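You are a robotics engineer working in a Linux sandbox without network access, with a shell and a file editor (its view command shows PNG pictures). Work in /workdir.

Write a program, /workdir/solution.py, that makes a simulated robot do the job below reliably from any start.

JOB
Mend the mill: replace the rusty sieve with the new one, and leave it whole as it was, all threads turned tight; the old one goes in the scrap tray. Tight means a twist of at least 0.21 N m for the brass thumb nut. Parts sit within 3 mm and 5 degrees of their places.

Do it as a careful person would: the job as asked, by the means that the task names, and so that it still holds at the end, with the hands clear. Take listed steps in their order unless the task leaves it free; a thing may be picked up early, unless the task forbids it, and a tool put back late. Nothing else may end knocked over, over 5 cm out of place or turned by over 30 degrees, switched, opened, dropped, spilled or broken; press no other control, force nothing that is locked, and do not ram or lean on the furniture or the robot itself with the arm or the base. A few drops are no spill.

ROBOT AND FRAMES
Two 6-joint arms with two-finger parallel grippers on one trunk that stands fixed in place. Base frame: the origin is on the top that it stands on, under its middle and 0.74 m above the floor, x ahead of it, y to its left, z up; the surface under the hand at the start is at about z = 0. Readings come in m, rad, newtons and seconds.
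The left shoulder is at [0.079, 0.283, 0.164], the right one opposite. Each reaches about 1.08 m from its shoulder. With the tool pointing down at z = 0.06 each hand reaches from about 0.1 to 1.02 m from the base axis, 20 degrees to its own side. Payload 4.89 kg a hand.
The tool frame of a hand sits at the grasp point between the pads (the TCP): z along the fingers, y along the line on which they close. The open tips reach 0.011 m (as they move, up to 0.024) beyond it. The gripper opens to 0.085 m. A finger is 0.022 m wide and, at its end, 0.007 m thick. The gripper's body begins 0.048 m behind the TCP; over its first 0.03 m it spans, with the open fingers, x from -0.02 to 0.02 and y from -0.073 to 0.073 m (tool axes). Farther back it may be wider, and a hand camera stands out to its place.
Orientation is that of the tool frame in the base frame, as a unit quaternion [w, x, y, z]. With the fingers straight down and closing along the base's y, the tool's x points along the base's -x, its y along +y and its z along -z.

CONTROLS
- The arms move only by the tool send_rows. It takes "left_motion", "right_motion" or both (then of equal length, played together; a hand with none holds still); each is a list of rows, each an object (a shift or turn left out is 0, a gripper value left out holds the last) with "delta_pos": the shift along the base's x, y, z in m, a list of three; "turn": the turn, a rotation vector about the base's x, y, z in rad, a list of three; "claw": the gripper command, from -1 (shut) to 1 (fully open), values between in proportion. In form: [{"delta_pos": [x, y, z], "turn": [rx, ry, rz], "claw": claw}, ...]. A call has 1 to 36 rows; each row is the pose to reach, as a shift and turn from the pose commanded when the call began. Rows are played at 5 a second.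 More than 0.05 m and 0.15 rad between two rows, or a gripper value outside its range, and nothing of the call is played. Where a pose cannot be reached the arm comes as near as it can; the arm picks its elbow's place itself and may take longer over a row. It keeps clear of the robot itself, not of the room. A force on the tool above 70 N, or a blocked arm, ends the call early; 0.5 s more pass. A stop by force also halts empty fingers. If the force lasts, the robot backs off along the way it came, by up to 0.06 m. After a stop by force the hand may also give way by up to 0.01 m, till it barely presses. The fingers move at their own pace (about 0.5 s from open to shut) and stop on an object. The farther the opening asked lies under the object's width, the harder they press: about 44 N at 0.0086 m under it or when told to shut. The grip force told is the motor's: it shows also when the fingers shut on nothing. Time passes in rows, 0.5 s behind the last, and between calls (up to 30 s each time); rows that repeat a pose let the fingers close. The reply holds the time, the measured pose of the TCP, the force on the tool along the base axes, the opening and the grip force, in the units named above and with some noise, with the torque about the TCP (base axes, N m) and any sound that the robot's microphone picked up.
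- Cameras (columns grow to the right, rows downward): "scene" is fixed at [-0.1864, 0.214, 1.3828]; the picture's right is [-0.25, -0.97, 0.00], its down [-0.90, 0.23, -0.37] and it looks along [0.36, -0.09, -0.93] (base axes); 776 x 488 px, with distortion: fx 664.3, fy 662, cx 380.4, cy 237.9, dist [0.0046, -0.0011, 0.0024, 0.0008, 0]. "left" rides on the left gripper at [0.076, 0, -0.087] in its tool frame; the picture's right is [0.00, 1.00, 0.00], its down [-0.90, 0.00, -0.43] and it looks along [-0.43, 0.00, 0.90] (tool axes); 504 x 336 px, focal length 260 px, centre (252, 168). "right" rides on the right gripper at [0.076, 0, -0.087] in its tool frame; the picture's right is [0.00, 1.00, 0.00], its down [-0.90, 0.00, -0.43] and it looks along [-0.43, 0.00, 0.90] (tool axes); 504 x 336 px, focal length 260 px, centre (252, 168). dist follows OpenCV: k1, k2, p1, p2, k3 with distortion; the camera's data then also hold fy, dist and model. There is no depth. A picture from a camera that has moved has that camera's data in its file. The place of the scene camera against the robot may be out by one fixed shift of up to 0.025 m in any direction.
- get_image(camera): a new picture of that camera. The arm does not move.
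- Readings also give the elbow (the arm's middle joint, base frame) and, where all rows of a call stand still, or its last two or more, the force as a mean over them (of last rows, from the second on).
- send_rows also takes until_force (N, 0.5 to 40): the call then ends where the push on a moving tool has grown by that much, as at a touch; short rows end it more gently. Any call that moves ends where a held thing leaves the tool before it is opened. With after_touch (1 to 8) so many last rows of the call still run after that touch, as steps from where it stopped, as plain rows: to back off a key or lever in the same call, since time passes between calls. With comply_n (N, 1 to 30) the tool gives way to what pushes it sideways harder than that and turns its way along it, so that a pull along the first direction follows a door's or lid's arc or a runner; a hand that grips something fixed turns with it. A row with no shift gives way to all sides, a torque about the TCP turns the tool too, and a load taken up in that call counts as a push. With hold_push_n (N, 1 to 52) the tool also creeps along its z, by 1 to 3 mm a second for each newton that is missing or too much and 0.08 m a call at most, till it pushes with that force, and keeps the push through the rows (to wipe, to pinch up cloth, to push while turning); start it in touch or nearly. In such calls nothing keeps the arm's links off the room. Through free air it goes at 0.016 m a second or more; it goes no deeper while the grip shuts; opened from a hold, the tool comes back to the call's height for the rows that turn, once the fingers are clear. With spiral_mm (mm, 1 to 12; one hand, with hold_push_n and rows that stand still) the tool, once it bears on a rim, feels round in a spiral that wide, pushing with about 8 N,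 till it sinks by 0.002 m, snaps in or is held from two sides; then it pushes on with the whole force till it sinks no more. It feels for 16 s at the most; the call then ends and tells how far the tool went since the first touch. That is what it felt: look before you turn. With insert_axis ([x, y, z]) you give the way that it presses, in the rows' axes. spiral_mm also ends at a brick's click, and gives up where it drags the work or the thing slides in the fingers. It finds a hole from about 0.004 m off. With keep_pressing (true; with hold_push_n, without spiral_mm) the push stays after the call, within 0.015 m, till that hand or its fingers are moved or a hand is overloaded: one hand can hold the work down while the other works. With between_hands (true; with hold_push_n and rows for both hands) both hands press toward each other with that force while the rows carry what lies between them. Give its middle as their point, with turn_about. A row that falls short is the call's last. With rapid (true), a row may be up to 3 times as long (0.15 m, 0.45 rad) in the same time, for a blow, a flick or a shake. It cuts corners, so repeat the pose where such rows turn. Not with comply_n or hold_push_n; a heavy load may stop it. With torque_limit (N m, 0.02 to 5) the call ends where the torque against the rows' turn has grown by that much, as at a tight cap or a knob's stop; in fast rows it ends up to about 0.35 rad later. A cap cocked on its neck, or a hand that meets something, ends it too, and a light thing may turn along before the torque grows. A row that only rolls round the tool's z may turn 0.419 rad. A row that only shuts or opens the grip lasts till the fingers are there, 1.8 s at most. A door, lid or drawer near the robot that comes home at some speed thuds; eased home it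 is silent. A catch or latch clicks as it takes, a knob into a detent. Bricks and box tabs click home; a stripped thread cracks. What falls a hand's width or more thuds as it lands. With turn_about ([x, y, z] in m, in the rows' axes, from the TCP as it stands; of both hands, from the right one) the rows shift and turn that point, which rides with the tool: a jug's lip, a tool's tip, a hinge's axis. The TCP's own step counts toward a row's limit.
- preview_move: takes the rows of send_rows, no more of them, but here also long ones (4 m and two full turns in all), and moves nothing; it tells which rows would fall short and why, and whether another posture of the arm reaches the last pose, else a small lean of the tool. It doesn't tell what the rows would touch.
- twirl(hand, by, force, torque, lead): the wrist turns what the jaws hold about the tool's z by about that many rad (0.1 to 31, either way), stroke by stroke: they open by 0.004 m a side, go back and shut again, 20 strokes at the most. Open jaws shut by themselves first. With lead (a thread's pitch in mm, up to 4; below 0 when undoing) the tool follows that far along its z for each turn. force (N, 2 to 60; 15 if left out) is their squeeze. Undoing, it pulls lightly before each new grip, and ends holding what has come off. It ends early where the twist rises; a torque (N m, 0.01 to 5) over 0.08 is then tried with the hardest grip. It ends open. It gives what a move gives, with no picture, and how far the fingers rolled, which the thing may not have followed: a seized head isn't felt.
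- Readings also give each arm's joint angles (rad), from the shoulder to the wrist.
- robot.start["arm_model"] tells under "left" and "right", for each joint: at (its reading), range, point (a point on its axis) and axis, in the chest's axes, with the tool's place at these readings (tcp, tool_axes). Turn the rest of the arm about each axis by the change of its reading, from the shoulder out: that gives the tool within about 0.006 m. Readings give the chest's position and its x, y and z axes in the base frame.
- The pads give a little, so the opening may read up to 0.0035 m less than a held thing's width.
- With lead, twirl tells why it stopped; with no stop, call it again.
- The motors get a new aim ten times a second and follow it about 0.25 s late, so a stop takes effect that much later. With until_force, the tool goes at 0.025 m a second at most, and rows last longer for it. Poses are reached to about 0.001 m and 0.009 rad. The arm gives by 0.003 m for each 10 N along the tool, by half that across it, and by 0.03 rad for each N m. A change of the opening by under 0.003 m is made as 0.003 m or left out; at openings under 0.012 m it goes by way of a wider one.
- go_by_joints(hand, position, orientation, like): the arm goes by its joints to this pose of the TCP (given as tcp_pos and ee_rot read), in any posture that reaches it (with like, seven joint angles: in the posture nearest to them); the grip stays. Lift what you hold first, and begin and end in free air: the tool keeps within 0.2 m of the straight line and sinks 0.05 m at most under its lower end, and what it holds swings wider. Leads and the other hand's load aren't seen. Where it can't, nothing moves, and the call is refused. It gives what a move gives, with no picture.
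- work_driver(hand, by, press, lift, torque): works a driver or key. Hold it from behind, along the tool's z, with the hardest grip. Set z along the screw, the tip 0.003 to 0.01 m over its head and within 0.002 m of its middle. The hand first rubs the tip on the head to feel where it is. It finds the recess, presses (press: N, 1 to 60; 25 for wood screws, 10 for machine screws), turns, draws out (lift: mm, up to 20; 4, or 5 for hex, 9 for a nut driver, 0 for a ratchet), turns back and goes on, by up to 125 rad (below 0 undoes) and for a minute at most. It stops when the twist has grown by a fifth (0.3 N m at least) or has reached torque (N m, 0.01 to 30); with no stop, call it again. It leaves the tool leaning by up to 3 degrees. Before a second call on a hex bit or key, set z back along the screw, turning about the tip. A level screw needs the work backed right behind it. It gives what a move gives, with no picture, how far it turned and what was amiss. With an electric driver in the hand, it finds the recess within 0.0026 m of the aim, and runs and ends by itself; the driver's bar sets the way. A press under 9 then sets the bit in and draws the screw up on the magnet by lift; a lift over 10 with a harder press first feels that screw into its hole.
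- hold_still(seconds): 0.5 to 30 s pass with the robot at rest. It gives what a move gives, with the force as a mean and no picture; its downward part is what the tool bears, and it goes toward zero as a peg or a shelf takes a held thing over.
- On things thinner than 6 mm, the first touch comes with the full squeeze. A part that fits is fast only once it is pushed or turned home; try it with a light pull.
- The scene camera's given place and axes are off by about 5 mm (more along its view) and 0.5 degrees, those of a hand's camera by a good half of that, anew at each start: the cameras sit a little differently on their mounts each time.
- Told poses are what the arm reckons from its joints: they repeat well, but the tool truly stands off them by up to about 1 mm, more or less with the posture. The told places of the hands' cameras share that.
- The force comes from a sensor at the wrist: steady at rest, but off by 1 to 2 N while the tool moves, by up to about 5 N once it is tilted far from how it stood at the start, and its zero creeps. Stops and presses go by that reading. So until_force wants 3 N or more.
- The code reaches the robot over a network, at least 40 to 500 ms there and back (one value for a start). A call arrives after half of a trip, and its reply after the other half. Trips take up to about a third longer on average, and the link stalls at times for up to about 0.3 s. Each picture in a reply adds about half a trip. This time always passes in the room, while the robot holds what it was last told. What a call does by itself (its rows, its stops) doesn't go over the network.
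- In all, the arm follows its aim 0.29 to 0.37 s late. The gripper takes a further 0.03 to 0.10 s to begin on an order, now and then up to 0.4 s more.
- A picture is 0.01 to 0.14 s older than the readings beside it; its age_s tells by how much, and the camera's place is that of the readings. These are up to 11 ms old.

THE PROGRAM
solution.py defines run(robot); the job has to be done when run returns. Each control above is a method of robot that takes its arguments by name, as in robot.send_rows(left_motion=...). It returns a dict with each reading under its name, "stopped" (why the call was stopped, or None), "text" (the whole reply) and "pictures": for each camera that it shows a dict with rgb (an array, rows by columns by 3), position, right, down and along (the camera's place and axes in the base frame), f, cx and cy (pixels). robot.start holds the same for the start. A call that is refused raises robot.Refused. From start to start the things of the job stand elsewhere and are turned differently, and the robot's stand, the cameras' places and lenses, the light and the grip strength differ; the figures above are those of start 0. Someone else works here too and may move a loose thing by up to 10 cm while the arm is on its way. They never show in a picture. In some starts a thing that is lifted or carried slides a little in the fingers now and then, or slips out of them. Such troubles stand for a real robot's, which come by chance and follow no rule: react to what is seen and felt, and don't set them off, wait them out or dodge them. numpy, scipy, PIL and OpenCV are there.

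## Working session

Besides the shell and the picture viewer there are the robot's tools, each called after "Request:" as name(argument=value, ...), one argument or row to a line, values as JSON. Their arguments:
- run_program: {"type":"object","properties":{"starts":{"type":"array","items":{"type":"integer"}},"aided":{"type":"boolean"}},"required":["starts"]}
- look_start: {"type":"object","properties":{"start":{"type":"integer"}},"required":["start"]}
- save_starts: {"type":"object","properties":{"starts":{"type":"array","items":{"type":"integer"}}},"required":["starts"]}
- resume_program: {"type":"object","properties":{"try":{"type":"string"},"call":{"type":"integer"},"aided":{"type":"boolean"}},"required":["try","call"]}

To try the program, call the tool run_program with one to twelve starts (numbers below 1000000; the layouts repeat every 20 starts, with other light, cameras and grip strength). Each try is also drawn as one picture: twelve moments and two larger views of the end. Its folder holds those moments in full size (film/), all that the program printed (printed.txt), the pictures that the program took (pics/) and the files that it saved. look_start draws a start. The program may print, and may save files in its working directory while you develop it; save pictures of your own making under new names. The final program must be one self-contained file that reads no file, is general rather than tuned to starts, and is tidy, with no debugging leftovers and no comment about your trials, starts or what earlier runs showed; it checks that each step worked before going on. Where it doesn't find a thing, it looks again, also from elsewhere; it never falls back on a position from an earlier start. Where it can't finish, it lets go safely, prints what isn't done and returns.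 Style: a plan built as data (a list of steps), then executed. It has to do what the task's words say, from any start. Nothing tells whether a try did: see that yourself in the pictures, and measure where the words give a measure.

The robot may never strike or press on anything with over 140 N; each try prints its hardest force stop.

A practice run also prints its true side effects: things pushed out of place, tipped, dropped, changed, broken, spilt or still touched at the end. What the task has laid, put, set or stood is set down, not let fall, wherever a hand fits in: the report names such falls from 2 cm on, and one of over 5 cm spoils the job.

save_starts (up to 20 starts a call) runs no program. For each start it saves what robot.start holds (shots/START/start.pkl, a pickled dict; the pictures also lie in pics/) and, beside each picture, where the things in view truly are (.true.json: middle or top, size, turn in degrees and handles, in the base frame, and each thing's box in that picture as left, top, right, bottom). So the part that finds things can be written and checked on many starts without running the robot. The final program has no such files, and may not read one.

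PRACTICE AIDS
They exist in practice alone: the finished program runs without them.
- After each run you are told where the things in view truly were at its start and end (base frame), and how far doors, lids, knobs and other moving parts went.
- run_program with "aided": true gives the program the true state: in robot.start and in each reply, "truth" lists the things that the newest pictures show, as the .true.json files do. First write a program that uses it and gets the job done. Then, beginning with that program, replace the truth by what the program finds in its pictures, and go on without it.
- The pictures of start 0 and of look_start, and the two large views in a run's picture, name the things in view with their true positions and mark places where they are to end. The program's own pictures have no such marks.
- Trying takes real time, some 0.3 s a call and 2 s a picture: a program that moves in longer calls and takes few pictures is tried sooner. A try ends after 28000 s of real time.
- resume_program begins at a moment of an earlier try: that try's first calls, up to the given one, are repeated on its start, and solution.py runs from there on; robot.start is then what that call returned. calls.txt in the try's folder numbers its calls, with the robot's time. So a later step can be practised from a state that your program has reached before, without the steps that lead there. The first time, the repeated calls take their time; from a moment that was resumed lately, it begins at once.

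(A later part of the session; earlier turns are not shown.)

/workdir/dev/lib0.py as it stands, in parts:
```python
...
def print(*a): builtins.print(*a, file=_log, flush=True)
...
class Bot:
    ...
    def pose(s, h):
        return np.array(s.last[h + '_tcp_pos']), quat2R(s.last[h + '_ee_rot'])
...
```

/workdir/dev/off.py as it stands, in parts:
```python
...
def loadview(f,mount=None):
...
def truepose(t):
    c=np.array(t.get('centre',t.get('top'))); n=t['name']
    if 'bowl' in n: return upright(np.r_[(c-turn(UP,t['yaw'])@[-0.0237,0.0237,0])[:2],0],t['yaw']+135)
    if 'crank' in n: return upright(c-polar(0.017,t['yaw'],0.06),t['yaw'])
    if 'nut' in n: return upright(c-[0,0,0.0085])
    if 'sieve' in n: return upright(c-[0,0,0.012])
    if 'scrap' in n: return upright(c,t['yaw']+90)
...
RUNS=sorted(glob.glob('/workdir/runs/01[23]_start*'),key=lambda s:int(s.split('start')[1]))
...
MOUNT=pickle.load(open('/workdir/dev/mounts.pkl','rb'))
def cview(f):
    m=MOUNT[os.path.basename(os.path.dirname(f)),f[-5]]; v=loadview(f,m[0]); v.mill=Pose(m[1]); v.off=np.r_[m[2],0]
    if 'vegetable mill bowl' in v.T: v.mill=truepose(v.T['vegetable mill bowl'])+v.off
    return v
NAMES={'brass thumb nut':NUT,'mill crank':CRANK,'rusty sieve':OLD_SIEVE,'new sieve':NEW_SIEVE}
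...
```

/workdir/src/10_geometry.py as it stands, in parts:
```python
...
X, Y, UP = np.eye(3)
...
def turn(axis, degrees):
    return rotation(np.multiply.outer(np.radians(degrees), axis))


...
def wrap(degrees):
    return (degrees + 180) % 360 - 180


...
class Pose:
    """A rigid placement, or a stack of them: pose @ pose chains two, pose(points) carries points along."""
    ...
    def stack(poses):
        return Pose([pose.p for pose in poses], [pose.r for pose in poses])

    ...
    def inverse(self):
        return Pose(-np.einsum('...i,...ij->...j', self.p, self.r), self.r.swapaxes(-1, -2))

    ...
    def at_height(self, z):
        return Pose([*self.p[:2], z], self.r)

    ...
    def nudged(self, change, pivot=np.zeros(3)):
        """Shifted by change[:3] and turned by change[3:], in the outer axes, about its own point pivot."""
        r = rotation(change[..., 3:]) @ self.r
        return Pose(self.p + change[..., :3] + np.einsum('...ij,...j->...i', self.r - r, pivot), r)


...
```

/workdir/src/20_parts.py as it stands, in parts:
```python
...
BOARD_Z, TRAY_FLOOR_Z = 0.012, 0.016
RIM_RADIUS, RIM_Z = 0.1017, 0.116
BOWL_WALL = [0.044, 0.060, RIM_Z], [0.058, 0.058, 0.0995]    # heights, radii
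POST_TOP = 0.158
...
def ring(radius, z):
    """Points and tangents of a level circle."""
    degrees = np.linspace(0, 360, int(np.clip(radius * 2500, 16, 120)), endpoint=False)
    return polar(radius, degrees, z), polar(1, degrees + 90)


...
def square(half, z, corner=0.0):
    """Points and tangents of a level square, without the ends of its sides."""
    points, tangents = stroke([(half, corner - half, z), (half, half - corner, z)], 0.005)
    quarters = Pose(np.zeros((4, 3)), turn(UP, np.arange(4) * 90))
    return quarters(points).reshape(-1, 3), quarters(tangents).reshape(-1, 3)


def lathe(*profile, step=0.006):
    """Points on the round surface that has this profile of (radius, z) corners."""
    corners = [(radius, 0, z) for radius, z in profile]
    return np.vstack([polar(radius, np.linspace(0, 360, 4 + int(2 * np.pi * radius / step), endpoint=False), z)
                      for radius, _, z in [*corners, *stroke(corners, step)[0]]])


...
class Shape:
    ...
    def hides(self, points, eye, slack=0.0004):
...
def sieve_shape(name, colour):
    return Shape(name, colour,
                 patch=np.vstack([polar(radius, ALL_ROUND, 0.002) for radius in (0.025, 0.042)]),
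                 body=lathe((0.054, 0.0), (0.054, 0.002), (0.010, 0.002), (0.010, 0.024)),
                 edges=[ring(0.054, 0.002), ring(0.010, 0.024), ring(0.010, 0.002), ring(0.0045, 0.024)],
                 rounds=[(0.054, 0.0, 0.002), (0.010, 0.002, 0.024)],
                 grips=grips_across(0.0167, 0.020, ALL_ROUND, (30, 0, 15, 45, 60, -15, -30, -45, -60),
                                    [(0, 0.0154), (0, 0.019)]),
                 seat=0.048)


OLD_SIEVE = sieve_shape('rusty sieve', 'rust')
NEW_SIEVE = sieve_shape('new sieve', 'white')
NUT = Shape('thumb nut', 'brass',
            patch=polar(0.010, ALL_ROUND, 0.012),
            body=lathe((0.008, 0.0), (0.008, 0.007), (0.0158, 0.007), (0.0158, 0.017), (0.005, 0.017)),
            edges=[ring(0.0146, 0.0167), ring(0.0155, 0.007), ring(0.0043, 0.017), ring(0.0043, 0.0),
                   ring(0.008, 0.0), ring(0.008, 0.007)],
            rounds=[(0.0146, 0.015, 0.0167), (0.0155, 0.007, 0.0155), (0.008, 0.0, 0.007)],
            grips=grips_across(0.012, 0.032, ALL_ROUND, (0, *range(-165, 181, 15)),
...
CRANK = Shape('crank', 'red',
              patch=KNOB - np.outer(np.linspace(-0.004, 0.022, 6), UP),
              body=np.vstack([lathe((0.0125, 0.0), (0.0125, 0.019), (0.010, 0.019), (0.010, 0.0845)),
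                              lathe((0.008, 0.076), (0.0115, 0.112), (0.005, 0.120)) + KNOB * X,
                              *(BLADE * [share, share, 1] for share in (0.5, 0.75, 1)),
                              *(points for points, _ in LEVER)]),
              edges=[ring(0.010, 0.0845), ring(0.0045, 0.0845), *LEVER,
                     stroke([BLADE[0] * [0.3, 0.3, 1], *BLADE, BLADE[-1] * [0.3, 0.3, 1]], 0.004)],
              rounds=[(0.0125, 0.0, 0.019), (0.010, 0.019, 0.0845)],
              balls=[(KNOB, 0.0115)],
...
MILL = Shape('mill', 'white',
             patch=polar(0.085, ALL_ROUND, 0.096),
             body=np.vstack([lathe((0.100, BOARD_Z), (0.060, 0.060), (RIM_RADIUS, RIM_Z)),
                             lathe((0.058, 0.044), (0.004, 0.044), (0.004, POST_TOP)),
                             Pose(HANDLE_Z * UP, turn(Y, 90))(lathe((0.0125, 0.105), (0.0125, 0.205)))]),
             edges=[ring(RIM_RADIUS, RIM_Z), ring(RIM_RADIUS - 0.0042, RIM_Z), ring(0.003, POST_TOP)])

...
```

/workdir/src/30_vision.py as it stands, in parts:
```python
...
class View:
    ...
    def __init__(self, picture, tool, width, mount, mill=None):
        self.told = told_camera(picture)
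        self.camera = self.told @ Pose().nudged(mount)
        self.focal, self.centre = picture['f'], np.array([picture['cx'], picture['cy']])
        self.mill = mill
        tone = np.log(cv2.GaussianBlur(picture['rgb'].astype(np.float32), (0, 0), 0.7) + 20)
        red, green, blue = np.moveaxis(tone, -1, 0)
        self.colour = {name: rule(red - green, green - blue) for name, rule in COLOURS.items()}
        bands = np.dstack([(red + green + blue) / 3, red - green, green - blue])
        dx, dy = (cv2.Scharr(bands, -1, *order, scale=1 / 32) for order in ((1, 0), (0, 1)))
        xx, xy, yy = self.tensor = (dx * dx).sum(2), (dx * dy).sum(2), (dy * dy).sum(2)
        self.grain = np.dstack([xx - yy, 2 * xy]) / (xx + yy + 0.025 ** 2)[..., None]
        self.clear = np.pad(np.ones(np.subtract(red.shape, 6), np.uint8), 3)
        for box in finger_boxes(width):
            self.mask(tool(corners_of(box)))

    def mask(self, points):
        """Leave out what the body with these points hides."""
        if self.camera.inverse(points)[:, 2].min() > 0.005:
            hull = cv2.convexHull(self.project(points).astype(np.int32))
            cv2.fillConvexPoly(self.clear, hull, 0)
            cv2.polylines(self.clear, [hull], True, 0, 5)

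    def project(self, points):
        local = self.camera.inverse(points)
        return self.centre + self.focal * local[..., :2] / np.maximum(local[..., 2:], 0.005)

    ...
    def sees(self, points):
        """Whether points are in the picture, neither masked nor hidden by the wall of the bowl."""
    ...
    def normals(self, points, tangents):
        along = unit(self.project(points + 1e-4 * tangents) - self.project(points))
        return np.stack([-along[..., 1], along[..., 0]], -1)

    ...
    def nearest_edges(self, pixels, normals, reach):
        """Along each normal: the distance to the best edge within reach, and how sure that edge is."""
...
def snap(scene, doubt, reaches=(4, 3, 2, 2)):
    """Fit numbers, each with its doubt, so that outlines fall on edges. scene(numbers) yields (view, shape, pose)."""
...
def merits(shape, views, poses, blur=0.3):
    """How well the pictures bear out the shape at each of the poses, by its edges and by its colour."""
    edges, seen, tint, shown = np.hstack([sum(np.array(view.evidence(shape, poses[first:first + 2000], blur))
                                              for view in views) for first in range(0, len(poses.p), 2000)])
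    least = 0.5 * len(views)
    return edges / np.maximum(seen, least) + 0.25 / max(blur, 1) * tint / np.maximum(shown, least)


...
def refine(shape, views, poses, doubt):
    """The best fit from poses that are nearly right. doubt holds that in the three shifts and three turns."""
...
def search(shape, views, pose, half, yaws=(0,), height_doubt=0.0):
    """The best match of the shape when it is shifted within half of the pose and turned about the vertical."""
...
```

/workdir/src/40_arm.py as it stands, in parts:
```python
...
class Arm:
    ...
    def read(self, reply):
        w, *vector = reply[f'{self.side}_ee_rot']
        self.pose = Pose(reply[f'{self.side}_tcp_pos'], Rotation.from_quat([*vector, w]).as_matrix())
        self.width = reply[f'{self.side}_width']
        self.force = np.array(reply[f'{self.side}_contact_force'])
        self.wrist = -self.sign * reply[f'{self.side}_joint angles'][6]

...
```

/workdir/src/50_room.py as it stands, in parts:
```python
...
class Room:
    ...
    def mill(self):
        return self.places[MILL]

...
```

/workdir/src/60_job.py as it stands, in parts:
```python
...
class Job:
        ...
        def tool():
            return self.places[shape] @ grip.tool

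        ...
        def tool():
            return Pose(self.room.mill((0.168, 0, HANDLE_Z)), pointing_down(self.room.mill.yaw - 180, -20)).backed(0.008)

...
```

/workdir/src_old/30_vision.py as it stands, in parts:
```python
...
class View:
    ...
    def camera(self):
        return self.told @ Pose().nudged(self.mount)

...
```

View /workdir/v/m.png

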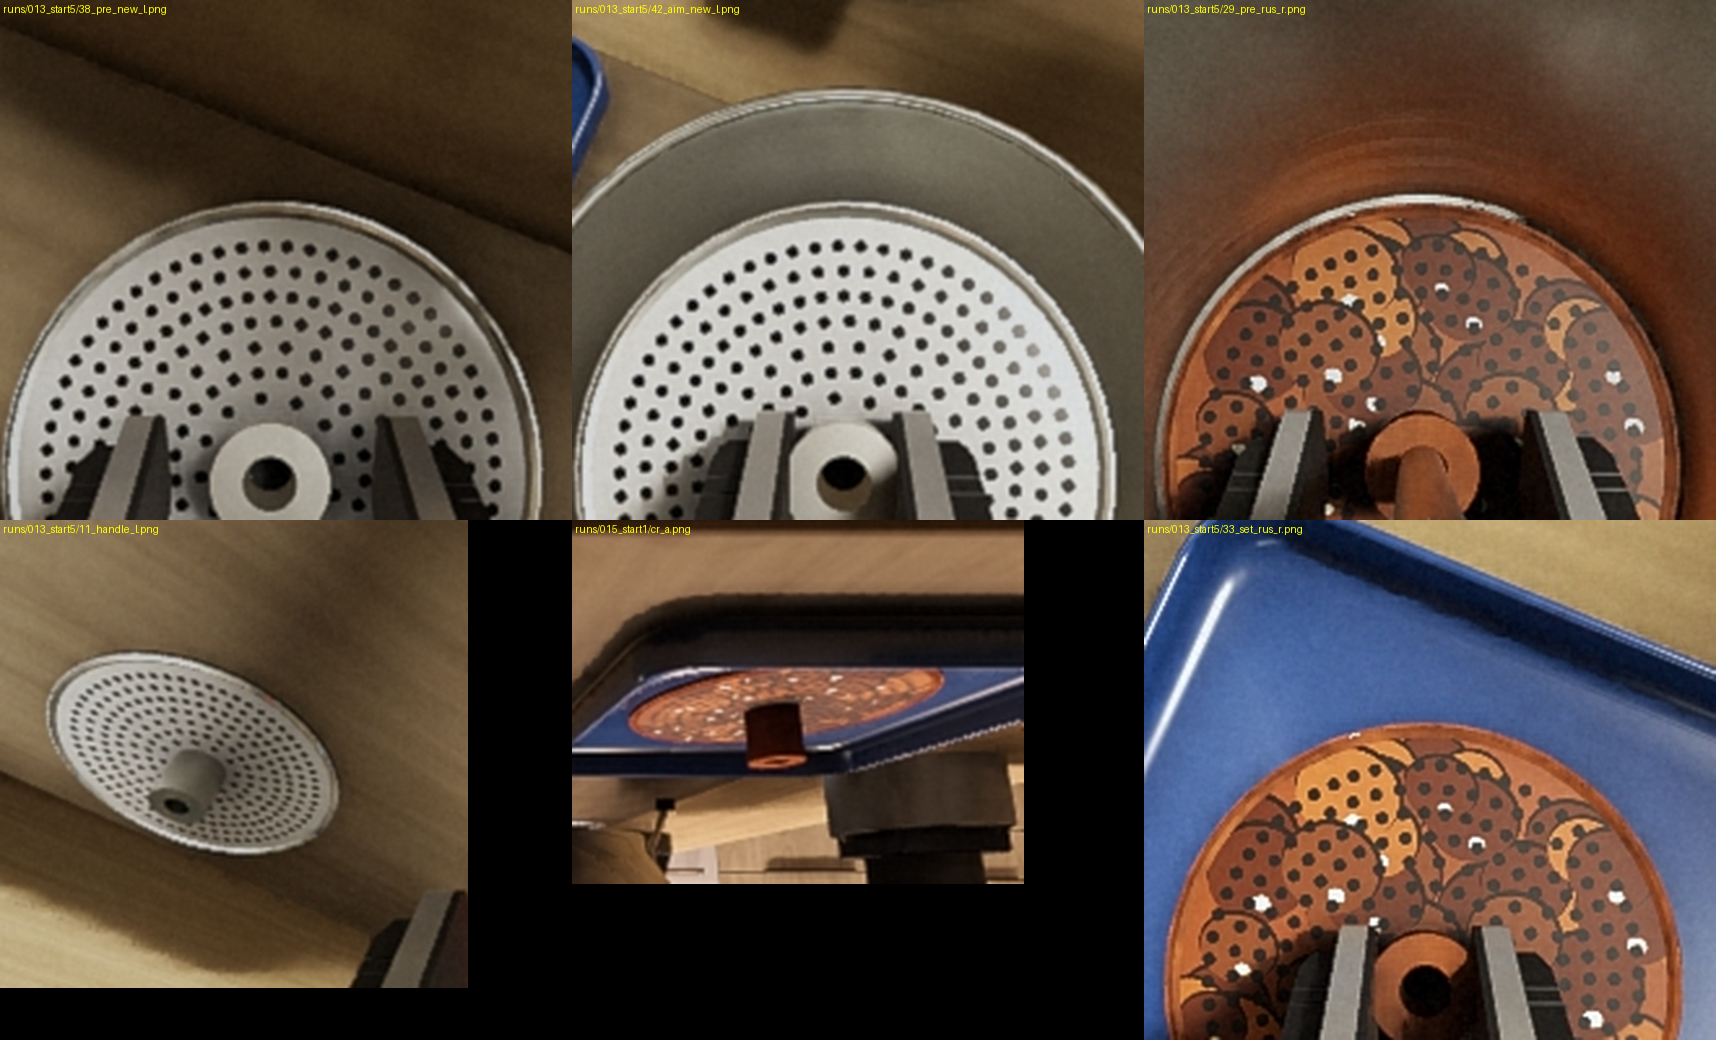

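```bash
cd /workdir; cat > /tmp/t10.py <<'EOF'
import sys; sys.path.insert(0,'dev')
from off import *
def prof(v,P,pts,tan):
    pts,tan=P(pts),tan@P.r.T; n=v.normals(pts,tan); px=v.project(pts); seen=v.sees(pts)
    xx,xy,yy=(map_coordinates(t,[px[:,1],px[:,0]],order=1) for t in v.tensor)
    a=np.sqrt(np.maximum(xx*n[:,0]**2+2*xy*n[:,0]*n[:,1]+yy*n[:,1]**2,0))
    return (a*seen).sum()/max(seen.sum(),1)
rs=np.arange(0.048,0.0575,0.0005); print('r',rs*1000)
for name,pat in (('new sieve','*pre_new*'),('new sieve','*near_new*'),('rusty sieve','*set_rus*'),('rusty sieve','*pre_rus*'),('new sieve','*seat_new*')):
    acc=[];hub=[]
    for R in RUNS:
        if R.endswith(('start3','start6','start8','start2')): continue
        for f in glob.glob(R+'/'+pat+'.pkl')[:1]:
            v=cview(f); P=truepose(v.T[name])+v.off
            P=refine(NAMES[name],[v],[P],[.002,.002,0,0,0,0]).pose if False else P
            s=NAMES[name]; x=snap(lambda n:[(v,s,P+[*n,0])],[.002,.002]); P=P+[*x,0]
            acc.append([prof(v,P,*ring(r,0.002)) for r in rs]); hub.append([prof(v,P,*ring(r,0.024)) for r in np.arange(0.003,0.012,0.0005)])
    print(name,pat,np.mean(acc,0)*100); print('    hub 3..',np.mean(hub,0)*100)
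hs=np.arange(0.072,0.088,0.001); print(hs*1000)
for z in (0.0,0.006,0.012,0.016,0.02):
    acc=[]
    for R in RUNS:
        for f in glob.glob(R+'/*overview_[lr].pkl')+glob.glob(R+'/*left_rus*.pkl'):
            v=cview(f)
            if 'scrap' not in v.T: continue
            P=truepose(v.T['scrap'])+v.off
            acc.append([prof(v,P,*square(h,z,0.015)) for h in hs])
    print(z,np.mean(acc,0)*100)
EOF
python3 /tmp/t10.py
```

```text
r [48.  48.5 49.  49.5 50.  50.5 51.  51.5 52.  52.5 53.  53.5 54.  54.5 55.  55.5 56.  56.5 57.  57.5]
new sieve *pre_new* [ 6.55  2.66  1.31  1.35  2.17  3.73  6.67 11.83 16.02 15.72 12.73 15.09 19.85 19.26 19.21 22.42 20.07 12.52  6.09  2.92]
    hub 3.. [14.01 17.11 22.91 21.92 14.18  7.42  3.65  2.05  1.39  1.2   1.55  2.3   3.54  6.1   9.95 11.87  9.77  8.46]
new sieve *near_new* [ 6.41  3.15  1.8   1.93  2.66  4.39  7.55 11.52 14.25 13.83 11.8  13.63 17.37 18.33 19.32 22.41 21.06 15.47  9.12  4.87]
    hub 3.. [24.75 35.36 42.84 38.98 25.3  11.87  4.32  2.29  1.59  1.37  1.47  2.06  4.28  8.62 12.78 13.29 10.08  9.07]
rusty sieve *set_rus* [ 6.34  5.37  4.51  4.62  5.72  7.83 10.36 10.04  7.95  9.82 15.56 20.49 23.86 24.72 21.27 15.22  9.19  5.    2.8   1.73]
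    hub 3.. [30.16 29.67 21.53 15.52 12.57 10.85  7.93  4.55  3.72  3.59  4.47  7.3  10.25 11.38  9.19  7.49 11.41 16.84]
rusty sieve *pre_rus* [ 4.89  4.48  4.11  4.33  6.02  9.   10.82  9.81  7.9   7.43  9.2  13.93 20.81 22.13 18.1  16.98 18.33 18.26 16.63 11.98]
    hub 3.. [ 5.27  6.91  7.34  6.56  5.1   3.77  3.32  3.11  2.97  2.92  3.42  4.93  8.   11.68 14.77 15.44 13.54 10.95]
new sieve *seat_new* [ 5.96  2.5   1.3   1.29  1.47  1.99  3.29  5.58  8.03  9.25 11.06 16.   17.87 13.78 11.63 10.53  8.9   8.41  7.91  6.08]
    hub 3.. [ 5.78  6.53  8.5  11.79  9.93  6.67  5.02  4.53  4.01  3.86  3.6   3.41  3.75  6.65 12.97 17.38 14.84 10.5 ]
[72. 73. 74. 75. 76. 77. 78. 79. 80. 81. 82. 83. 84. 85. 86. 87.]
0.0 [10.21 12.42 14.9  17.2  18.51 18.36 17.62 18.58 22.6  25.11 23.26 20.99 21.25 20.02 16.88 13.57]
0.006 [15.21 15.6  16.2  18.24 19.87 19.79 21.07 24.12 24.07 21.55 21.63 22.73 21.21 17.28 13.41 10.75]
0.012 [15.6  17.65 18.09 16.67 14.91 18.5  24.37 26.73 26.73 26.94 24.86 19.99 15.11 11.51  8.8   6.6 ]
0.016 [13.7  12.74 12.84 15.2  20.22 24.91 26.69 27.45 27.43 24.72 20.   15.44 12.06  9.06  6.36  4.16]
0.02 [11.94 12.52 14.66 19.   23.85 25.95 25.88 25.48 23.68 19.8  15.35 12.12  9.69  7.45  5.32  3.72]
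```

```bash
cd /workdir; python3 - <<'EOF'
p='/workdir/src/20_parts.py'; s=open(p).read()
s=s.replace("edges=[ring(0.054, 0.002), ring(0.010, 0.024), ring(0.010, 0.002), ring(0.0045, 0.024)],","""edges=[ring(0.054, 0.004), ring(0.051, 0.003), ring(0.010, 0.024), ring(0.010, 0.002),
                        ring(0.0042, 0.024), ring(0.0042, 0.0), ring(0.0535, 0.0)],""")
s=s.replace("lathe((0.054, 0.0), (0.054, 0.002), (0.010, 0.002), (0.010, 0.024))","lathe((0.054, 0.0), (0.054, 0.004), (0.050, 0.002), (0.010, 0.002), (0.010, 0.024))")
open(p,'w').write(s)
EOF
python3 /tmp/t9.py
cat > /tmp/t7.py <<'EOF'
import sys; sys.path.insert(0,'dev')
from off import *
from collections import defaultdict
res=defaultdict(list); ims=[]
for R in RUNS:
    if R.endswith(('start3','start6','start8','start2')): continue
    G={}
    for f in sorted(glob.glob(R+'/*_[lr].pkl')):
        tag=os.path.basename(f)[3:-6]
        if not tag.startswith(('grip_','carried_','aim_')): continue
        n={'nut':'brass thumb nut','bra':'brass thumb nut','mil':'mill crank','ank':'mill crank','rus':'rusty sieve','new':'new sieve'}[tag[-3:]]
        v=cview(f); s=NAMES[n]
        if tag.startswith('grip'):
            P=truepose(v.T[n])+v.off
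            zs={NUT:[0.012,0.138],CRANK:[0.012,0.054],OLD_SIEVE:[0.016,0.048],NEW_SIEVE:[0.012,0.048]}[s]; z=min(zs,key=lambda z:abs(z-P.p[2])); P=P.at_height(z)
            m=search(s,[v],P,[0.012,0.012,0],range(-24,25,4) if s.yaw_shows else (0,)); G[n]=v.tool.inverse@m.pose
            res['0grip',n].append([*((m.pose.p-P.p)@turn(UP,v.tool.yaw)*1000),G[n]([0,0,0.084 if s is CRANK else 0.02])[1]*1000,m.merit])
        if n not in G: continue
        P=v.tool@G[n]
        m=search(s,[v],P,[0.002,0.002,0.009],range(-12,13,4) if s.yaw_shows else (0,),0.003)
        e=(m.pose.p-P.p)@turn(UP,v.tool.yaw)*1000
        res[tag[:4],n].append([*e,wrap(m.pose.yaw-P.yaw),m.merit])
        if abs(e[2])>2 : print(f[-35:],e,round(m.merit,2))
        if tag.startswith('aim'):
            v.mask(m.pose(s.body)); k=search(MILL,[v],v.mill,(0.015,0.015,0)); res['mill',n].append([*((k.pose.p-v.mill.p)@turn(UP,v.tool.yaw)*1000),0,k.merit])
for k,a in sorted(res.items()):
    a=np.array(a); print(k,len(a),'mean',a[:,:4].mean(0),'sd',a[:,:4].std(0),'merit',np.percentile(a[:,4],[0,50]))
EOF
python3 /tmp/t7.py
```

```text
_start0 mill [-3.59  0.34  0.  ] 1.01 tray [ 0.35 -1.99  0.  ] 2.6 -87.0 1.22 sieve [-1.43 -0.2   0.  ] 0.99 [0.21 1.91 0.54]
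_start2 mill [-1.99 -3.13  0.  ] 1.06 tray [-2.15 -1.33  0.  ] 2.0 -88.0 1.19 sieve [-2.55  0.01  0.  ] 0.99 [0.17 1.99 0.45]
_start4 mill [-4.11 -0.24  0.  ] 0.81 tray [-0.71 -1.19  0.  ] 1.0 -89.0 1.23 sieve [-1.1   1.91  0.  ] 1.04 [0.19 1.92 0.46]
_start6 mill [-0.69  0.4   0.  ] 0.88 tray [-1.99 -0.77  0.  ] -2.3 -92.0 1.22 sieve [-1.91  1.15  0.  ] 0.97 [0.19 1.98 0.46]
_start8 mill [-2.36  2.1   0.  ] 1.08 tray [-1.73 -8.07  0.  ] 2.4 -87.0 1.2 sieve [-2.02 -0.6   0.  ] 1.09 [0.2  2.08 0.51]
start10 mill [-3.17 -0.22  0.  ] 0.9 tray [-0.58 -3.43  0.  ] 2.5 -88.0 1.18 sieve [-2.8 -1.2  0. ] 1.08 [0.22 2.13 0.49]
start12 mill [-2.13  0.66  0.  ] 1.09 tray [-0.02 -2.44  0.  ] -2.5 -92.0 1.22 sieve [-0.35  1.33  0.  ] 1.01 [0.19 2.14 0.5 ]
nut left take -30/0 [235.  34. 166.] leave -30/0 [160.   0.  12.] 0 0 room 0.0078 0.008 way [array([235.,  34., 194.])] [395.  34. 194.] 1.3s
crank left take -90/0 [235.  34. 138.] leave -60/0 [120. 260.  12.] -60 0 room 0.006 0.03 way [array([235.,  34., 250.])] [355. 294. 250.] 0.3s
old right take 30/30 [243.23  38.75  81.15] leave 30/30 [ -25. -225.   16.] 0 0 room 0.0059 0.0283 way [array([243.23,  38.75, 199.15])] [ 218.23 -186.25  199.15] 0.4s
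new left take 0/30 [200.63 224.    45.15] leave 0/30 [ 0.  0. 48.] 0 0 room 0.0196 0.006 way [array([200.63, 224.  , 199.15])] [244.5   34.   199.15] 0.6s
new left take 60/30 [211.63 164.02  45.15] leave 30/30 [ 0.  0. 48.] -30 0 room 0.0119 0.0059 way [array([211.63, 164.02,  51.15]), array([211.63, 214.02,  51.15]), array([211.63, 214.02, 199.15])] [243.23  38.75 199.15] 1.8s
crank left take -60/0 [355. 294.  96.] leave -90/0 [ 0.  0. 54.] -90 0 room 0.03 0.006 way [array([355., 294., 250.])] [235.  34. 250.] 0.1s
thumb nut left take -30/0 [395.  34.  40.] leave -30/0 [  0.   0. 146.] 0 0 room 0.008 0.0121 way [array([395.,  34., 194.])] [235.  34. 194.] 0.4s
r/runs/012_start0/22_grip_mil_r.pkl [0.4  0.12 2.57] 0.71
uns/012_start0/24_carried_mil_r.pkl [ 0.23 -0.13  2.04] 0.77
r/runs/012_start0/30_grip_rus_r.pkl [0.02 0.05 9.82] 0.9
r/runs/012_start0/39_grip_new_l.pkl [-0.67  0.31  2.2 ] 1.12
r/runs/012_start0/47_grip_new_l.pkl [-0.59  0.26  2.03] 1.1
uns/012_start0/49_carried_new_l.pkl [-1.03 -0.07  2.72] 1.1
ir/runs/012_start0/50_aim_new_l.pkl [-0.99  0.14  2.67] 1.12
r/runs/012_start0/66_grip_bra_r.pkl [ 2.48 -0.01  3.72] 1.07
uns/012_start0/68_carried_bra_r.pkl [1.86 0.02 2.17] 1.06
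ir/runs/012_start0/69_aim_bra_r.pkl [ 2.02 -0.09  2.53] 1.05
r/runs/013_start1/22_grip_mil_r.pkl [0.61 0.18 2.17] 0.62
uns/013_start1/24_carried_mil_r.pkl [0.81 0.53 2.35] 0.71
r/runs/013_start1/30_grip_rus_r.pkl [-0.39  0.94  3.39] 1.05
r/runs/013_start1/39_grip_new_l.pkl [-0.95 -0.04  2.04] 1.13
uns/013_start1/41_carried_new_l.pkl [-0.93 -0.37  2.22] 1.16
ir/runs/013_start1/42_aim_new_l.pkl [-1.21 -0.4   2.16] 1.16
r/runs/013_start1/58_grip_bra_r.pkl [ 2.1  -0.07  3.14] 1.03
ir/runs/013_start1/61_aim_bra_r.pkl [ 1.48 -0.21  2.13] 1.06
r/runs/013_start5/22_grip_mil_r.pkl [ 2.32 -0.04  3.4 ] 0.9
uns/013_start5/24_carried_mil_r.pkl [ 1.62 -0.22  2.56] 0.86
r/runs/013_start5/30_grip_rus_r.pkl [0.24 1.57 4.55] 0.93
uns/013_start5/41_carried_new_l.pkl [-0.74  0.2   2.48] 1.11
ir/runs/013_start5/42_aim_new_l.pkl [-0.9   0.51  2.69] 1.09
uns/013_start5/50_carried_mil_r.pkl [1.57 0.71 2.19] 0.9
r/runs/013_start5/58_grip_bra_r.pkl [2.07 0.22 2.98] 1.0
uns/013_start5/60_carried_bra_r.pkl [1.88 0.36 2.44] 1.02
ir/runs/013_start5/61_aim_bra_r.pkl [1.71 0.1  2.45] 1.05
r/runs/013_start7/22_grip_mil_r.pkl [1.69 0.07 5.39] 0.93
uns/013_start7/41_carried_new_l.pkl [-0.68 -0.08  2.06] 1.1
r/runs/013_start7/48_grip_mil_r.pkl [ 1.17 -0.17  2.03] 1.01
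uns/013_start7/50_carried_mil_r.pkl [ 0.95 -0.32  2.54] 1.01
ir/runs/013_start7/51_aim_mil_r.pkl [ 1.36 -0.25  2.37] 1.01
r/runs/013_start7/58_grip_bra_r.pkl [1.98 0.11 3.21] 1.05
uns/013_start7/60_carried_bra_r.pkl [2.   0.07 2.79] 1.06
ir/runs/013_start7/61_aim_bra_r.pkl [ 1.58 -0.07  2.43] 1.07
r/runs/013_start9/30_grip_rus_r.pkl [0.14 1.01 2.76] 1.0
r/runs/013_start9/39_grip_new_l.pkl [-0.92  0.18  2.24] 1.09
uns/013_start9/41_carried_new_l.pkl [-1.27  0.53  2.46] 1.08
ir/runs/013_start9/42_aim_new_l.pkl [-0.93  0.45  2.24] 1.07
r/runs/013_start9/58_grip_bra_r.pkl [ 2.47 -0.07  3.62] 1.05
uns/013_start9/60_carried_bra_r.pkl [ 1.61 -0.2   2.44] 1.03
ir/runs/013_start9/61_aim_bra_r.pkl [ 1.87 -0.09  2.61] 1.03
/runs/013_start10/22_grip_mil_r.pkl [2.13 0.04 2.43] 0.62
ns/013_start10/24_carried_mil_r.pkl [1.94 0.03 2.15] 0.76
/runs/013_start10/30_grip_rus_r.pkl [0.41 0.06 9.72] 0.97
ns/013_start10/41_carried_new_l.pkl [-0.62  0.01  2.07] 1.13
r/runs/013_start10/42_aim_new_l.pkl [-1.06 -0.22  2.4 ] 1.13
/runs/013_start10/58_grip_bra_r.pkl [ 2.22 -0.08  3.54] 1.05
/runs/013_start11/22_grip_mil_r.pkl [0.09 0.05 2.76] 0.72
ns/013_start11/24_carried_mil_r.pkl [0.15 0.18 2.11] 0.75
/runs/013_start11/30_grip_rus_r.pkl [ 0.57 -0.2   9.3 ] 0.94
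ns/013_start11/41_carried_new_l.pkl [-0.91 -0.09  2.1 ] 1.17
/runs/013_start11/58_grip_bra_r.pkl [ 2.28 -0.15  3.49] 1.07
r/runs/013_start11/61_aim_bra_r.pkl [ 1.54 -0.33  2.12] 1.01
/runs/013_start12/30_grip_rus_r.pkl [0.07 1.06 3.15] 1.0
/runs/013_start12/39_grip_new_l.pkl [-0.82  0.26  2.24] 1.15
ns/013_start12/41_carried_new_l.pkl [-0.91  0.33  2.46] 1.1
r/runs/013_start12/42_aim_new_l.pkl [-0.81  0.51  2.3 ] 1.09
/runs/013_start12/58_grip_bra_r.pkl [ 3.02 -0.07  4.19] 1.04
ns/013_start12/60_carried_bra_r.pkl [1.82 0.14 2.72] 0.99
r/runs/013_start12/61_aim_bra_r.pkl [2.18 0.13 2.98] 1.03
/runs/013_start13/22_grip_mil_r.pkl [ 1.66 -0.1   4.36] 0.87
ns/013_start13/24_carried_mil_r.pkl [ 2.08 -0.89  3.74] 0.88
/runs/013_start13/39_grip_new_l.pkl [-0.91  0.1   2.33] 1.14
/runs/013_start13/48_grip_mil_r.pkl [1.21 0.26 2.21] 0.96
/runs/013_start13/58_grip_bra_r.pkl [2.85 0.52 4.  ] 1.05
r/runs/013_start13/61_aim_bra_r.pkl [1.31 0.55 2.23] 1.06
('0grip', 'brass thumb nut') 9 mean [-0.77 -0.07  0.    0.02] sd [0.52 0.69 0.   0.63] merit [1.01 1.04]
('0grip', 'mill crank') 18 mean [-0.11 -0.12  0.    0.33] sd [0.87 0.47 0.   0.81] merit [0.5  0.83]
('0grip', 'new sieve') 10 mean [ 0.76 -0.45  0.    0.33] sd [0.43 0.65 0.   0.79] merit [0.97 1.04]
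('0grip', 'rusty sieve') 9 mean [ 0.43 -0.1   0.    0.33] sd [0.55 0.54 0.   0.79] merit [0.81 0.93]
('aim_', 'brass thumb nut') 9 mean [1.65 0.   2.3  0.  ] sd [0.31 0.24 0.46 0.  ] merit [1.01 1.05]
('aim_', 'mill crank') 9 mean [0.82 0.04 1.4  0.11] sd [0.46 0.38 0.5  0.33] merit [0.67 0.88]
('aim_', 'new sieve') 9 mean [-1.02  0.18  1.96  0.  ] sd [0.3  0.32 0.85 0.  ] merit [1.07 1.13]
('carr', 'brass thumb nut') 9 mean [1.49 0.17 2.06 0.  ] sd [0.41 0.33 0.56 0.  ] merit [0.99 1.03]
('carr', 'mill crank') 18 mean [0.87 0.01 1.73 0.18] sd [0.61 0.42 0.84 0.89] merit [0.66 0.87]
('carr', 'new sieve') 9 mean [-1.    0.08  2.06  0.  ] sd [0.38 0.26 0.77 0.  ] merit [1.08 1.11]
('carr', 'rusty sieve') 9 mean [-0.6   0.25  1.27  0.  ] sd [0.31 0.19 0.42 0.  ] merit [0.96 1.08]
('grip', 'brass thumb nut') 9 mean [2.39 0.04 3.54 0.  ] sd [0.34 0.2  0.37 0.  ] merit [1.   1.05]
('grip', 'mill crank') 18 mean [1.16 0.04 2.19 0.05] sd [0.58 0.12 1.17 0.61] merit [0.62 0.85]
('grip', 'new sieve') 10 mean [-0.76  0.13  2.03  0.  ] sd [0.12 0.12 0.21 0.  ] merit [1.08 1.13]
('grip', 'rusty sieve') 9 mean [0.06 0.52 4.95 0.  ] sd [0.31 0.59 3.47 0.  ] merit [0.9  0.97]
('mill', 'brass thumb nut') 9 mean [-0.7   0.36  0.    0.  ] sd [1.47 0.66 0.   0.  ] merit [0.71 0.75]
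('mill', 'mill crank') 9 mean [ 0.1  -0.13  0.    0.  ] sd [1.21 0.65 0.   0.  ] merit [0.8 0.9]
('mill', 'new sieve') 9 mean [-0.3   0.28  0.    0.  ] sd [0.58 0.37 0.   0.  ] merit [0.68 0.9 ]
```

```bash
cd /workdir; cat > /tmp/ba.py <<'EOF'
import sys; sys.path.insert(0,'dev')
from off import *
A=np.array([m[0] for m in MOUNT.values()])*1000; print('mount mean',A.mean(0),'sd',A.std(0))
rings={'mill':[(RIM_RADIUS,RIM_Z),(RIM_RADIUS-0.0042,RIM_Z),(0.003,POST_TOP)],
 'nut':[(0.0146,0.0167),(0.0155,0.007),(0.0043,0.017)],
 'sieve':[(0.054,0.004),(0.051,0.003),(0.010,0.024),(0.0042,0.024)],
 'crank':[(0.010,0.0845),(0.0045,0.0845)]}
idx={}; 
for k in rings:
    for i in range(len(rings[k])): idx[k,i]=2*len(idx)
NM=2*len(idx); SH={'mill':MILL,'nut':NUT,'sieve':NEW_SIEVE,'crank':CRANK}
obs=[]; par={}; sd=[0.001]*NM; x0=[0.0]*NM
def P_(key,s,init=None):
    if key not in par: par[key]=len(sd); sd.extend(s); x0.extend([0.0]*len(s) if init is None else list(init))
    return par[key]
for R in RUNS:
    if R.endswith(('start3','start6','start8','start2')): pats=('overview','calib')
    else: pats=('overview','calib','over_','near_','pre_','left_','post','done_')
    for f in sorted(glob.glob(R+'/*_[lr].pkl')):
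        tag=os.path.basename(f)[3:-6]
        if not tag.startswith(pats): continue
        v=cview(f); v.colour=None; v.grain=None; v.rgb=None
        mi=P_((R,v.hand),[.002,.002,.004,.004,.004,.004],MOUNT[os.path.basename(R),f[-5]][0])
        items=[]
        if tag in('overview','calib'): items=[('mill','vegetable mill bowl'),('nut','brass thumb nut'),('sieve','new sieve')]
        else:
            k=tag[-3:]; items={'nut':[('nut','brass thumb nut')],'bra':[('nut','brass thumb nut')],'mil':[('crank','mill crank')],'ank':[('crank','mill crank')],'rus':[('sieve','rusty sieve')],'new':[('sieve','new sieve')],'ost':[]}[k]
            if tag in('over_nut','post','done_new','done_nut','done_crank','over_rus'): items.append(('mill','vegetable mill bowl'))
        for k,n in items:
            if n not in v.T: continue
            P=truepose(v.T[n]); P=P.at_height(min([0,.012,.016,.048,.054,.138],key=lambda z:abs(z-P.z))); 
            g=(R,v.hand,'mill' if tag in('overview','calib') and k!='sieve' else (k,tuple(np.round(P.p,3))))
            obs.append((v,k,P,mi,P_(g,[.0015,.0015],v.off[:2])))
sd=np.array(sd); x=np.array(x0); print(len(obs),len(x))
def pts(k,P,m):
    out=[]
    for i,(r,z) in enumerate(rings[k]):
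        p,t=ring(r,z); j=idx[k,i]; p=p*[1+m[j]/r,1+m[j]/r,1]+[0,0,m[j+1]]; out.append((p,t))
    return np.vstack([o[0] for o in out]),np.vstack([o[1] for o in out])
for it,reach in enumerate((3,2,2,1.5,1.5,1.5,1.5,1.5)):
    H=np.diag(1/sd**2); g=-x/sd**2; ss=0;nn=0
    for v,k,P,mi,si in obs:
        ids=np.r_[[idx[k,0]+j for j in range(2*len(rings[k]))],mi+np.arange(6),si+np.arange(2)]
        def proj(y):
            v.camera=v.told@Pose().nudged(y[mi:mi+6]); p,t=pts(k,P,y); Q=P+[y[si],y[si+1],0]; return v.project(Q(p)),Q,p,t
        u,Q,p,t=proj(x); n=v.normals(Q(p),t@Q.r.T); d,sure=v.nearest_edges(u,n,reach)
        w=sure*v.sees(Q(p))*~SH[k].hides(p,Q.inverse(v.camera.p),0.001)/(1+(d/(reach/3))**2)/1.5**2
        J=[]
        for i in ids:
            y=x.copy(); y[i]+=1e-5; J.append(((proj(y)[0]-u)*n).sum(1)/1e-5)
        J=np.array(J).T; H[np.ix_(ids,ids)]+=J.T@(J*w[:,None]); g[ids]+=J.T@(w*d); ss+=(w*d*d).sum(); nn+=w.sum()
    x=x+np.linalg.solve(H,g); print(it,np.sqrt(ss/nn),nn)
for (k,i),j in idx.items(): print(k,np.round((np.array(rings[k][i])+x[j:j+2])*1000,2),x[j:j+2]*1000)
A=np.array([x[i:i+6] for k,i in par.items() if len(k)==2])*1000; print('mount mean',A.mean(0),'sd',A.std(0))
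B=np.array([x[i:i+6]-MOUNT[os.path.basename(k[0]),k[1][0]][0] for k,i in par.items() if len(k)==2])*1000; print('mount change mean',B.mean(0),'sd',B.std(0))
EOF
time python3 /tmp/ba.py
```

```text
mount mean [ 0.37  0.33 -1.26  1.83 -1.13  1.15] sd [1.82 1.67 3.84 2.36 2.6  1.92]
688 518
0 0.8938256866439586 23147.331441884926
1 0.5968338426381786 22640.997337912388
2 0.5645516010035089 23943.202270433365
3 0.460636513352576 21234.474295455202
4 0.44034215547583366 22088.327542844898
5 0.42686365959936423 22677.185343516612
6 0.4187814333175315 22999.921539652743
7 0.4136926364443216 23194.555309174568
mill [ 99.21 117.77] [-2.49  1.77]
mill [ 95.9  117.75] [-1.6   1.75]
mill [  3.27 158.55] [0.27 0.55]
nut [15.11 17.13] [0.51 0.43]
nut [15.9   8.02] [0.4  1.02]
nut [ 4.04 17.22] [-0.26  0.22]
sieve [54.61  1.59] [ 0.61 -2.41]
sieve [50.77  3.02] [-0.23  0.02]
sieve [10.18 24.13] [0.18 0.13]
sieve [ 3.56 24.26] [-0.64  0.26]
crank [10.18 84.65] [0.18 0.15]
crank [ 4.   84.35] [-0.5  -0.15]
mount mean [-0.04 -0.19  1.24 -2.29  0.57  0.46] sd [1.81 1.72 3.72 2.64 3.82 2.8 ]
mount change mean [-0.41 -0.53  2.5  -4.12  1.7  -0.69] sd [0.42 0.3  0.27 1.32 1.92 1.96]
real	0m28.368s
user	0m26.838s
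sys	0m1.613s
```

```bash
cd /workdir; python3 - <<'EOF'
p='/workdir/src/20_parts.py'; s=open(p).read()
s=s.replace("RIM_RADIUS, RIM_Z = 0.1017, 0.116","RIM_RADIUS, RIM_Z = 0.100, 0.117").replace("[0.058, 0.058, 0.0995]","[0.058, 0.058, 0.098]")
s=s.replace("ring(RIM_RADIUS - 0.0042, RIM_Z), ring(0.003, POST_TOP)","ring(RIM_RADIUS - 0.0036, RIM_Z), ring(0.0033, POST_TOP)")
s=s.replace("""edges=[ring(0.054, 0.004), ring(0.051, 0.003), ring(0.010, 0.024), ring(0.010, 0.002),
                        ring(0.0042, 0.024), ring(0.0042, 0.0), ring(0.0535, 0.0)],""","""edges=[ring(0.0544, 0.0025), ring(0.0508, 0.003), ring(0.0102, 0.024), ring(0.010, 0.002),
                        ring(0.0038, 0.024), ring(0.0038, 0.0), ring(0.053, 0.0)],""")
s=s.replace("rounds=[(0.054, 0.0, 0.002), (0.010, 0.002, 0.024)]","rounds=[(0.0544, 0.0, 0.0025), (0.0102, 0.002, 0.024)]")
s=s.replace("""edges=[ring(0.0146, 0.0167), ring(0.0155, 0.007), ring(0.0043, 0.017), ring(0.0043, 0.0),""","""edges=[ring(0.0151, 0.017), ring(0.0159, 0.0075), ring(0.004, 0.017), ring(0.004, 0.0),""")
s=s.replace("rounds=[(0.0146, 0.015, 0.0167), (0.0155, 0.007, 0.0155), (0.008, 0.0, 0.007)]","rounds=[(0.0151, 0.015, 0.017), (0.0159, 0.0075, 0.0158), (0.008, 0.0, 0.0075)]").replace("ring(0.008, 0.007)]","ring(0.008, 0.0075)]")
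s=s.replace("edges=[ring(0.010, 0.0845), ring(0.0045, 0.0845)","edges=[ring(0.0102, 0.0845), ring(0.004, 0.0845)").replace("(0.010, 0.019, 0.0845)]","(0.0102, 0.019, 0.0845)]")
open(p,'w').write(s)
p='/workdir/src/30_vision.py'; s=open(p).read()
s=s.replace("np.array([picture['cx'], picture['cy']])","np.array([picture['cx'], picture['cy']]) - 0.5"); open(p,'w').write(s)
EOF
cat > /tmp/recal.py <<'EOF'
import sys; sys.path.insert(0,'dev')
from off import *
out={}
for R in RUNS:
  for h in 'lr':
    views=[loadview(f,np.zeros(6)) for f in sorted(glob.glob(R+f'/*calib_{h}.pkl'))]
    m=truepose(views[0].T['brass thumb nut']).at_height(0)
    mill=search(MILL,views,m,(0.012,0.012,0)).pose
    def scene(numbers):
        for view in views: view.camera=view.told@Pose().nudged(numbers[:6])
        pose=mill+[*numbers[6:],0]
        return [(view,shape,pose+shape.seat*UP) for view in views for shape in (MILL,NUT)]
    x=snap(scene,[0.003,0.003,0.004,0.005,0.005,0.005,0.003,0.003],(12,8,5,4,3,2,2))
    P=scene(x)[0][2]; out[os.path.basename(R),h]=(x[:6],P.p,(P.p-m.p)[:2])
    print(R[-7:],h,x[:6]*1000,(P.p-m.p)[:2]*1000,merits(MILL,views,Pose.stack([P])),merits(NUT,views,Pose.stack([P+NUT.seat*UP])))
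A=np.array([m[0] for m in out.values()])*1000; print('mount mean',A.mean(0),'sd',A.std(0))
pickle.dump(out,open('dev/mounts.pkl','wb'))
EOF
python3 /tmp/recal.py | tail -12; sed -i 's/if abs(e\[2\])>2 :/if abs(e[2])>4 :/' /tmp/t7.py; python3 /tmp/t7.py
```

```text
_start8 r [-0.62  1.67  1.84 -0.51 -2.68 -3.86] [0.49 1.27] [1.05] [0.87]
_start9 l [-0.03  3.44  1.24 -0.17 -0.57  0.5 ] [ 0.09 -1.7 ] [0.92] [0.89]
_start9 r [ 1.56 -0.53  7.62 -1.97 -0.08  5.97] [-0.59  0.82] [0.99] [0.86]
start10 l [-1.41 -3.7  -0.82 -4.82 -2.9   0.97] [ 0.37 -1.98] [0.94] [0.83]
start10 r [-1.64  1.22 -1.81 -1.47  1.05  3.21] [0.84 0.74] [1.03] [0.9]
start11 l [-0.42  1.58  1.19  0.51 -0.35  1.68] [-0.17  1.15] [0.94] [0.83]
start11 r [ 1.21 -1.2   4.39 -4.   -6.14  5.33] [1.15 0.3 ] [0.95] [0.89]
start12 l [1.18 1.33 2.55 0.68 3.36 3.08] [1.42 1.7 ] [1.05] [0.88]
start12 r [ 0.52  1.02  3.46  1.86 -2.3   3.81] [-0.21  0.32] [0.99] [0.83]
start13 l [-0.89 -1.75 -1.17 -4.   -1.61  0.01] [0.41 0.92] [1.05] [0.88]
start13 r [-2.06 -1.8  -3.61 -0.4   2.72  1.48] [-0.14 -0.86] [1.07] [0.88]
mount mean [ 0.05 -0.33  0.72 -0.26 -1.53  1.41] sd [1.79 1.64 3.74 2.39 2.98 2.82]
r/runs/012_start0/30_grip_rus_r.pkl [0.68 0.01 8.45] 0.96
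/runs/013_start10/30_grip_rus_r.pkl [ 0.85 -0.05  8.47] 0.98
/runs/013_start11/30_grip_rus_r.pkl [ 1.05 -0.35  8.05] 0.88
/runs/013_start13/30_grip_rus_r.pkl [-0.93  1.14  4.36] 0.88
('0grip', 'brass thumb nut') 9 mean [-0.1  -0.01  0.   -0.08] sd [0.54 0.57 0.   0.74] merit [0.92 0.98]
('0grip', 'mill crank') 18 mean [ 0.2  -0.05  0.    0.27] sd [0.7  0.41 0.   0.84] merit [0.57 0.84]
('0grip', 'new sieve') 10 mean [ 0.45 -0.08  0.    0.03] sd [0.39 0.57 0.   0.76] merit [1.07 1.13]
('0grip', 'rusty sieve') 9 mean [ 0.77  0.52  0.   -0.32] sd [0.57 0.72 0.   0.98] merit [0.83 0.95]
('aim_', 'brass thumb nut') 9 mean [-0.94 -0.06 -1.34  0.  ] sd [0.43 0.14 0.41 0.  ] merit [0.95 0.99]
('aim_', 'mill crank') 9 mean [-0.35 -0.04 -0.47  0.13] sd [0.38 0.27 0.38 0.46] merit [0.71 0.92]
('aim_', 'new sieve') 9 mean [-0.25  0.05 -0.05  0.  ] sd [0.29 0.26 0.8  0.  ] merit [1.09 1.13]
('carr', 'brass thumb nut') 9 mean [-0.95  0.14 -1.41  0.  ] sd [0.21 0.15 0.41 0.  ] merit [0.96 1.  ]
('carr', 'mill crank') 18 mean [-0.08  0.06 -0.06 -0.05] sd [0.66 0.28 0.67 0.49] merit [0.68 0.89]
('carr', 'new sieve') 9 mean [-0.22 -0.06  0.02  0.  ] sd [0.36 0.21 0.81 0.  ] merit [1.08 1.12]
('carr', 'rusty sieve') 9 mean [-0.6  -0.34 -0.29  0.  ] sd [0.71 0.61 0.28 0.  ] merit [1.   1.07]
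('grip', 'brass thumb nut') 9 mean [ 0.18 -0.01  0.24  0.  ] sd [0.45 0.01 0.57 0.  ] merit [0.92 0.98]
('grip', 'mill crank') 18 mean [ 0.19  0.04  0.41 -0.07] sd [0.6  0.08 1.14 0.25] merit [0.59 0.85]
('grip', 'new sieve') 10 mean [-0.03  0.    0.13  0.  ] sd [0.05 0.01 0.19 0.  ] merit [1.06 1.13]
('grip', 'rusty sieve') 9 mean [-0.03  0.07  4.    0.  ] sd [0.7  0.47 3.28 0.  ] merit [0.88 0.96]
('mill', 'brass thumb nut') 9 mean [0.19 0.24 0.   0.  ] sd [0.37 0.51 0.   0.  ] merit [0.7  0.73]
('mill', 'mill crank') 9 mean [ 0.15 -0.05  0.    0.  ] sd [1.23 0.64 0.   0.  ] merit [0.78 0.91]
('mill', 'new sieve') 9 mean [0.05 0.25 0.   0.  ] sd [0.6  0.35 0.   0.  ] merit [0.77 0.85]
```

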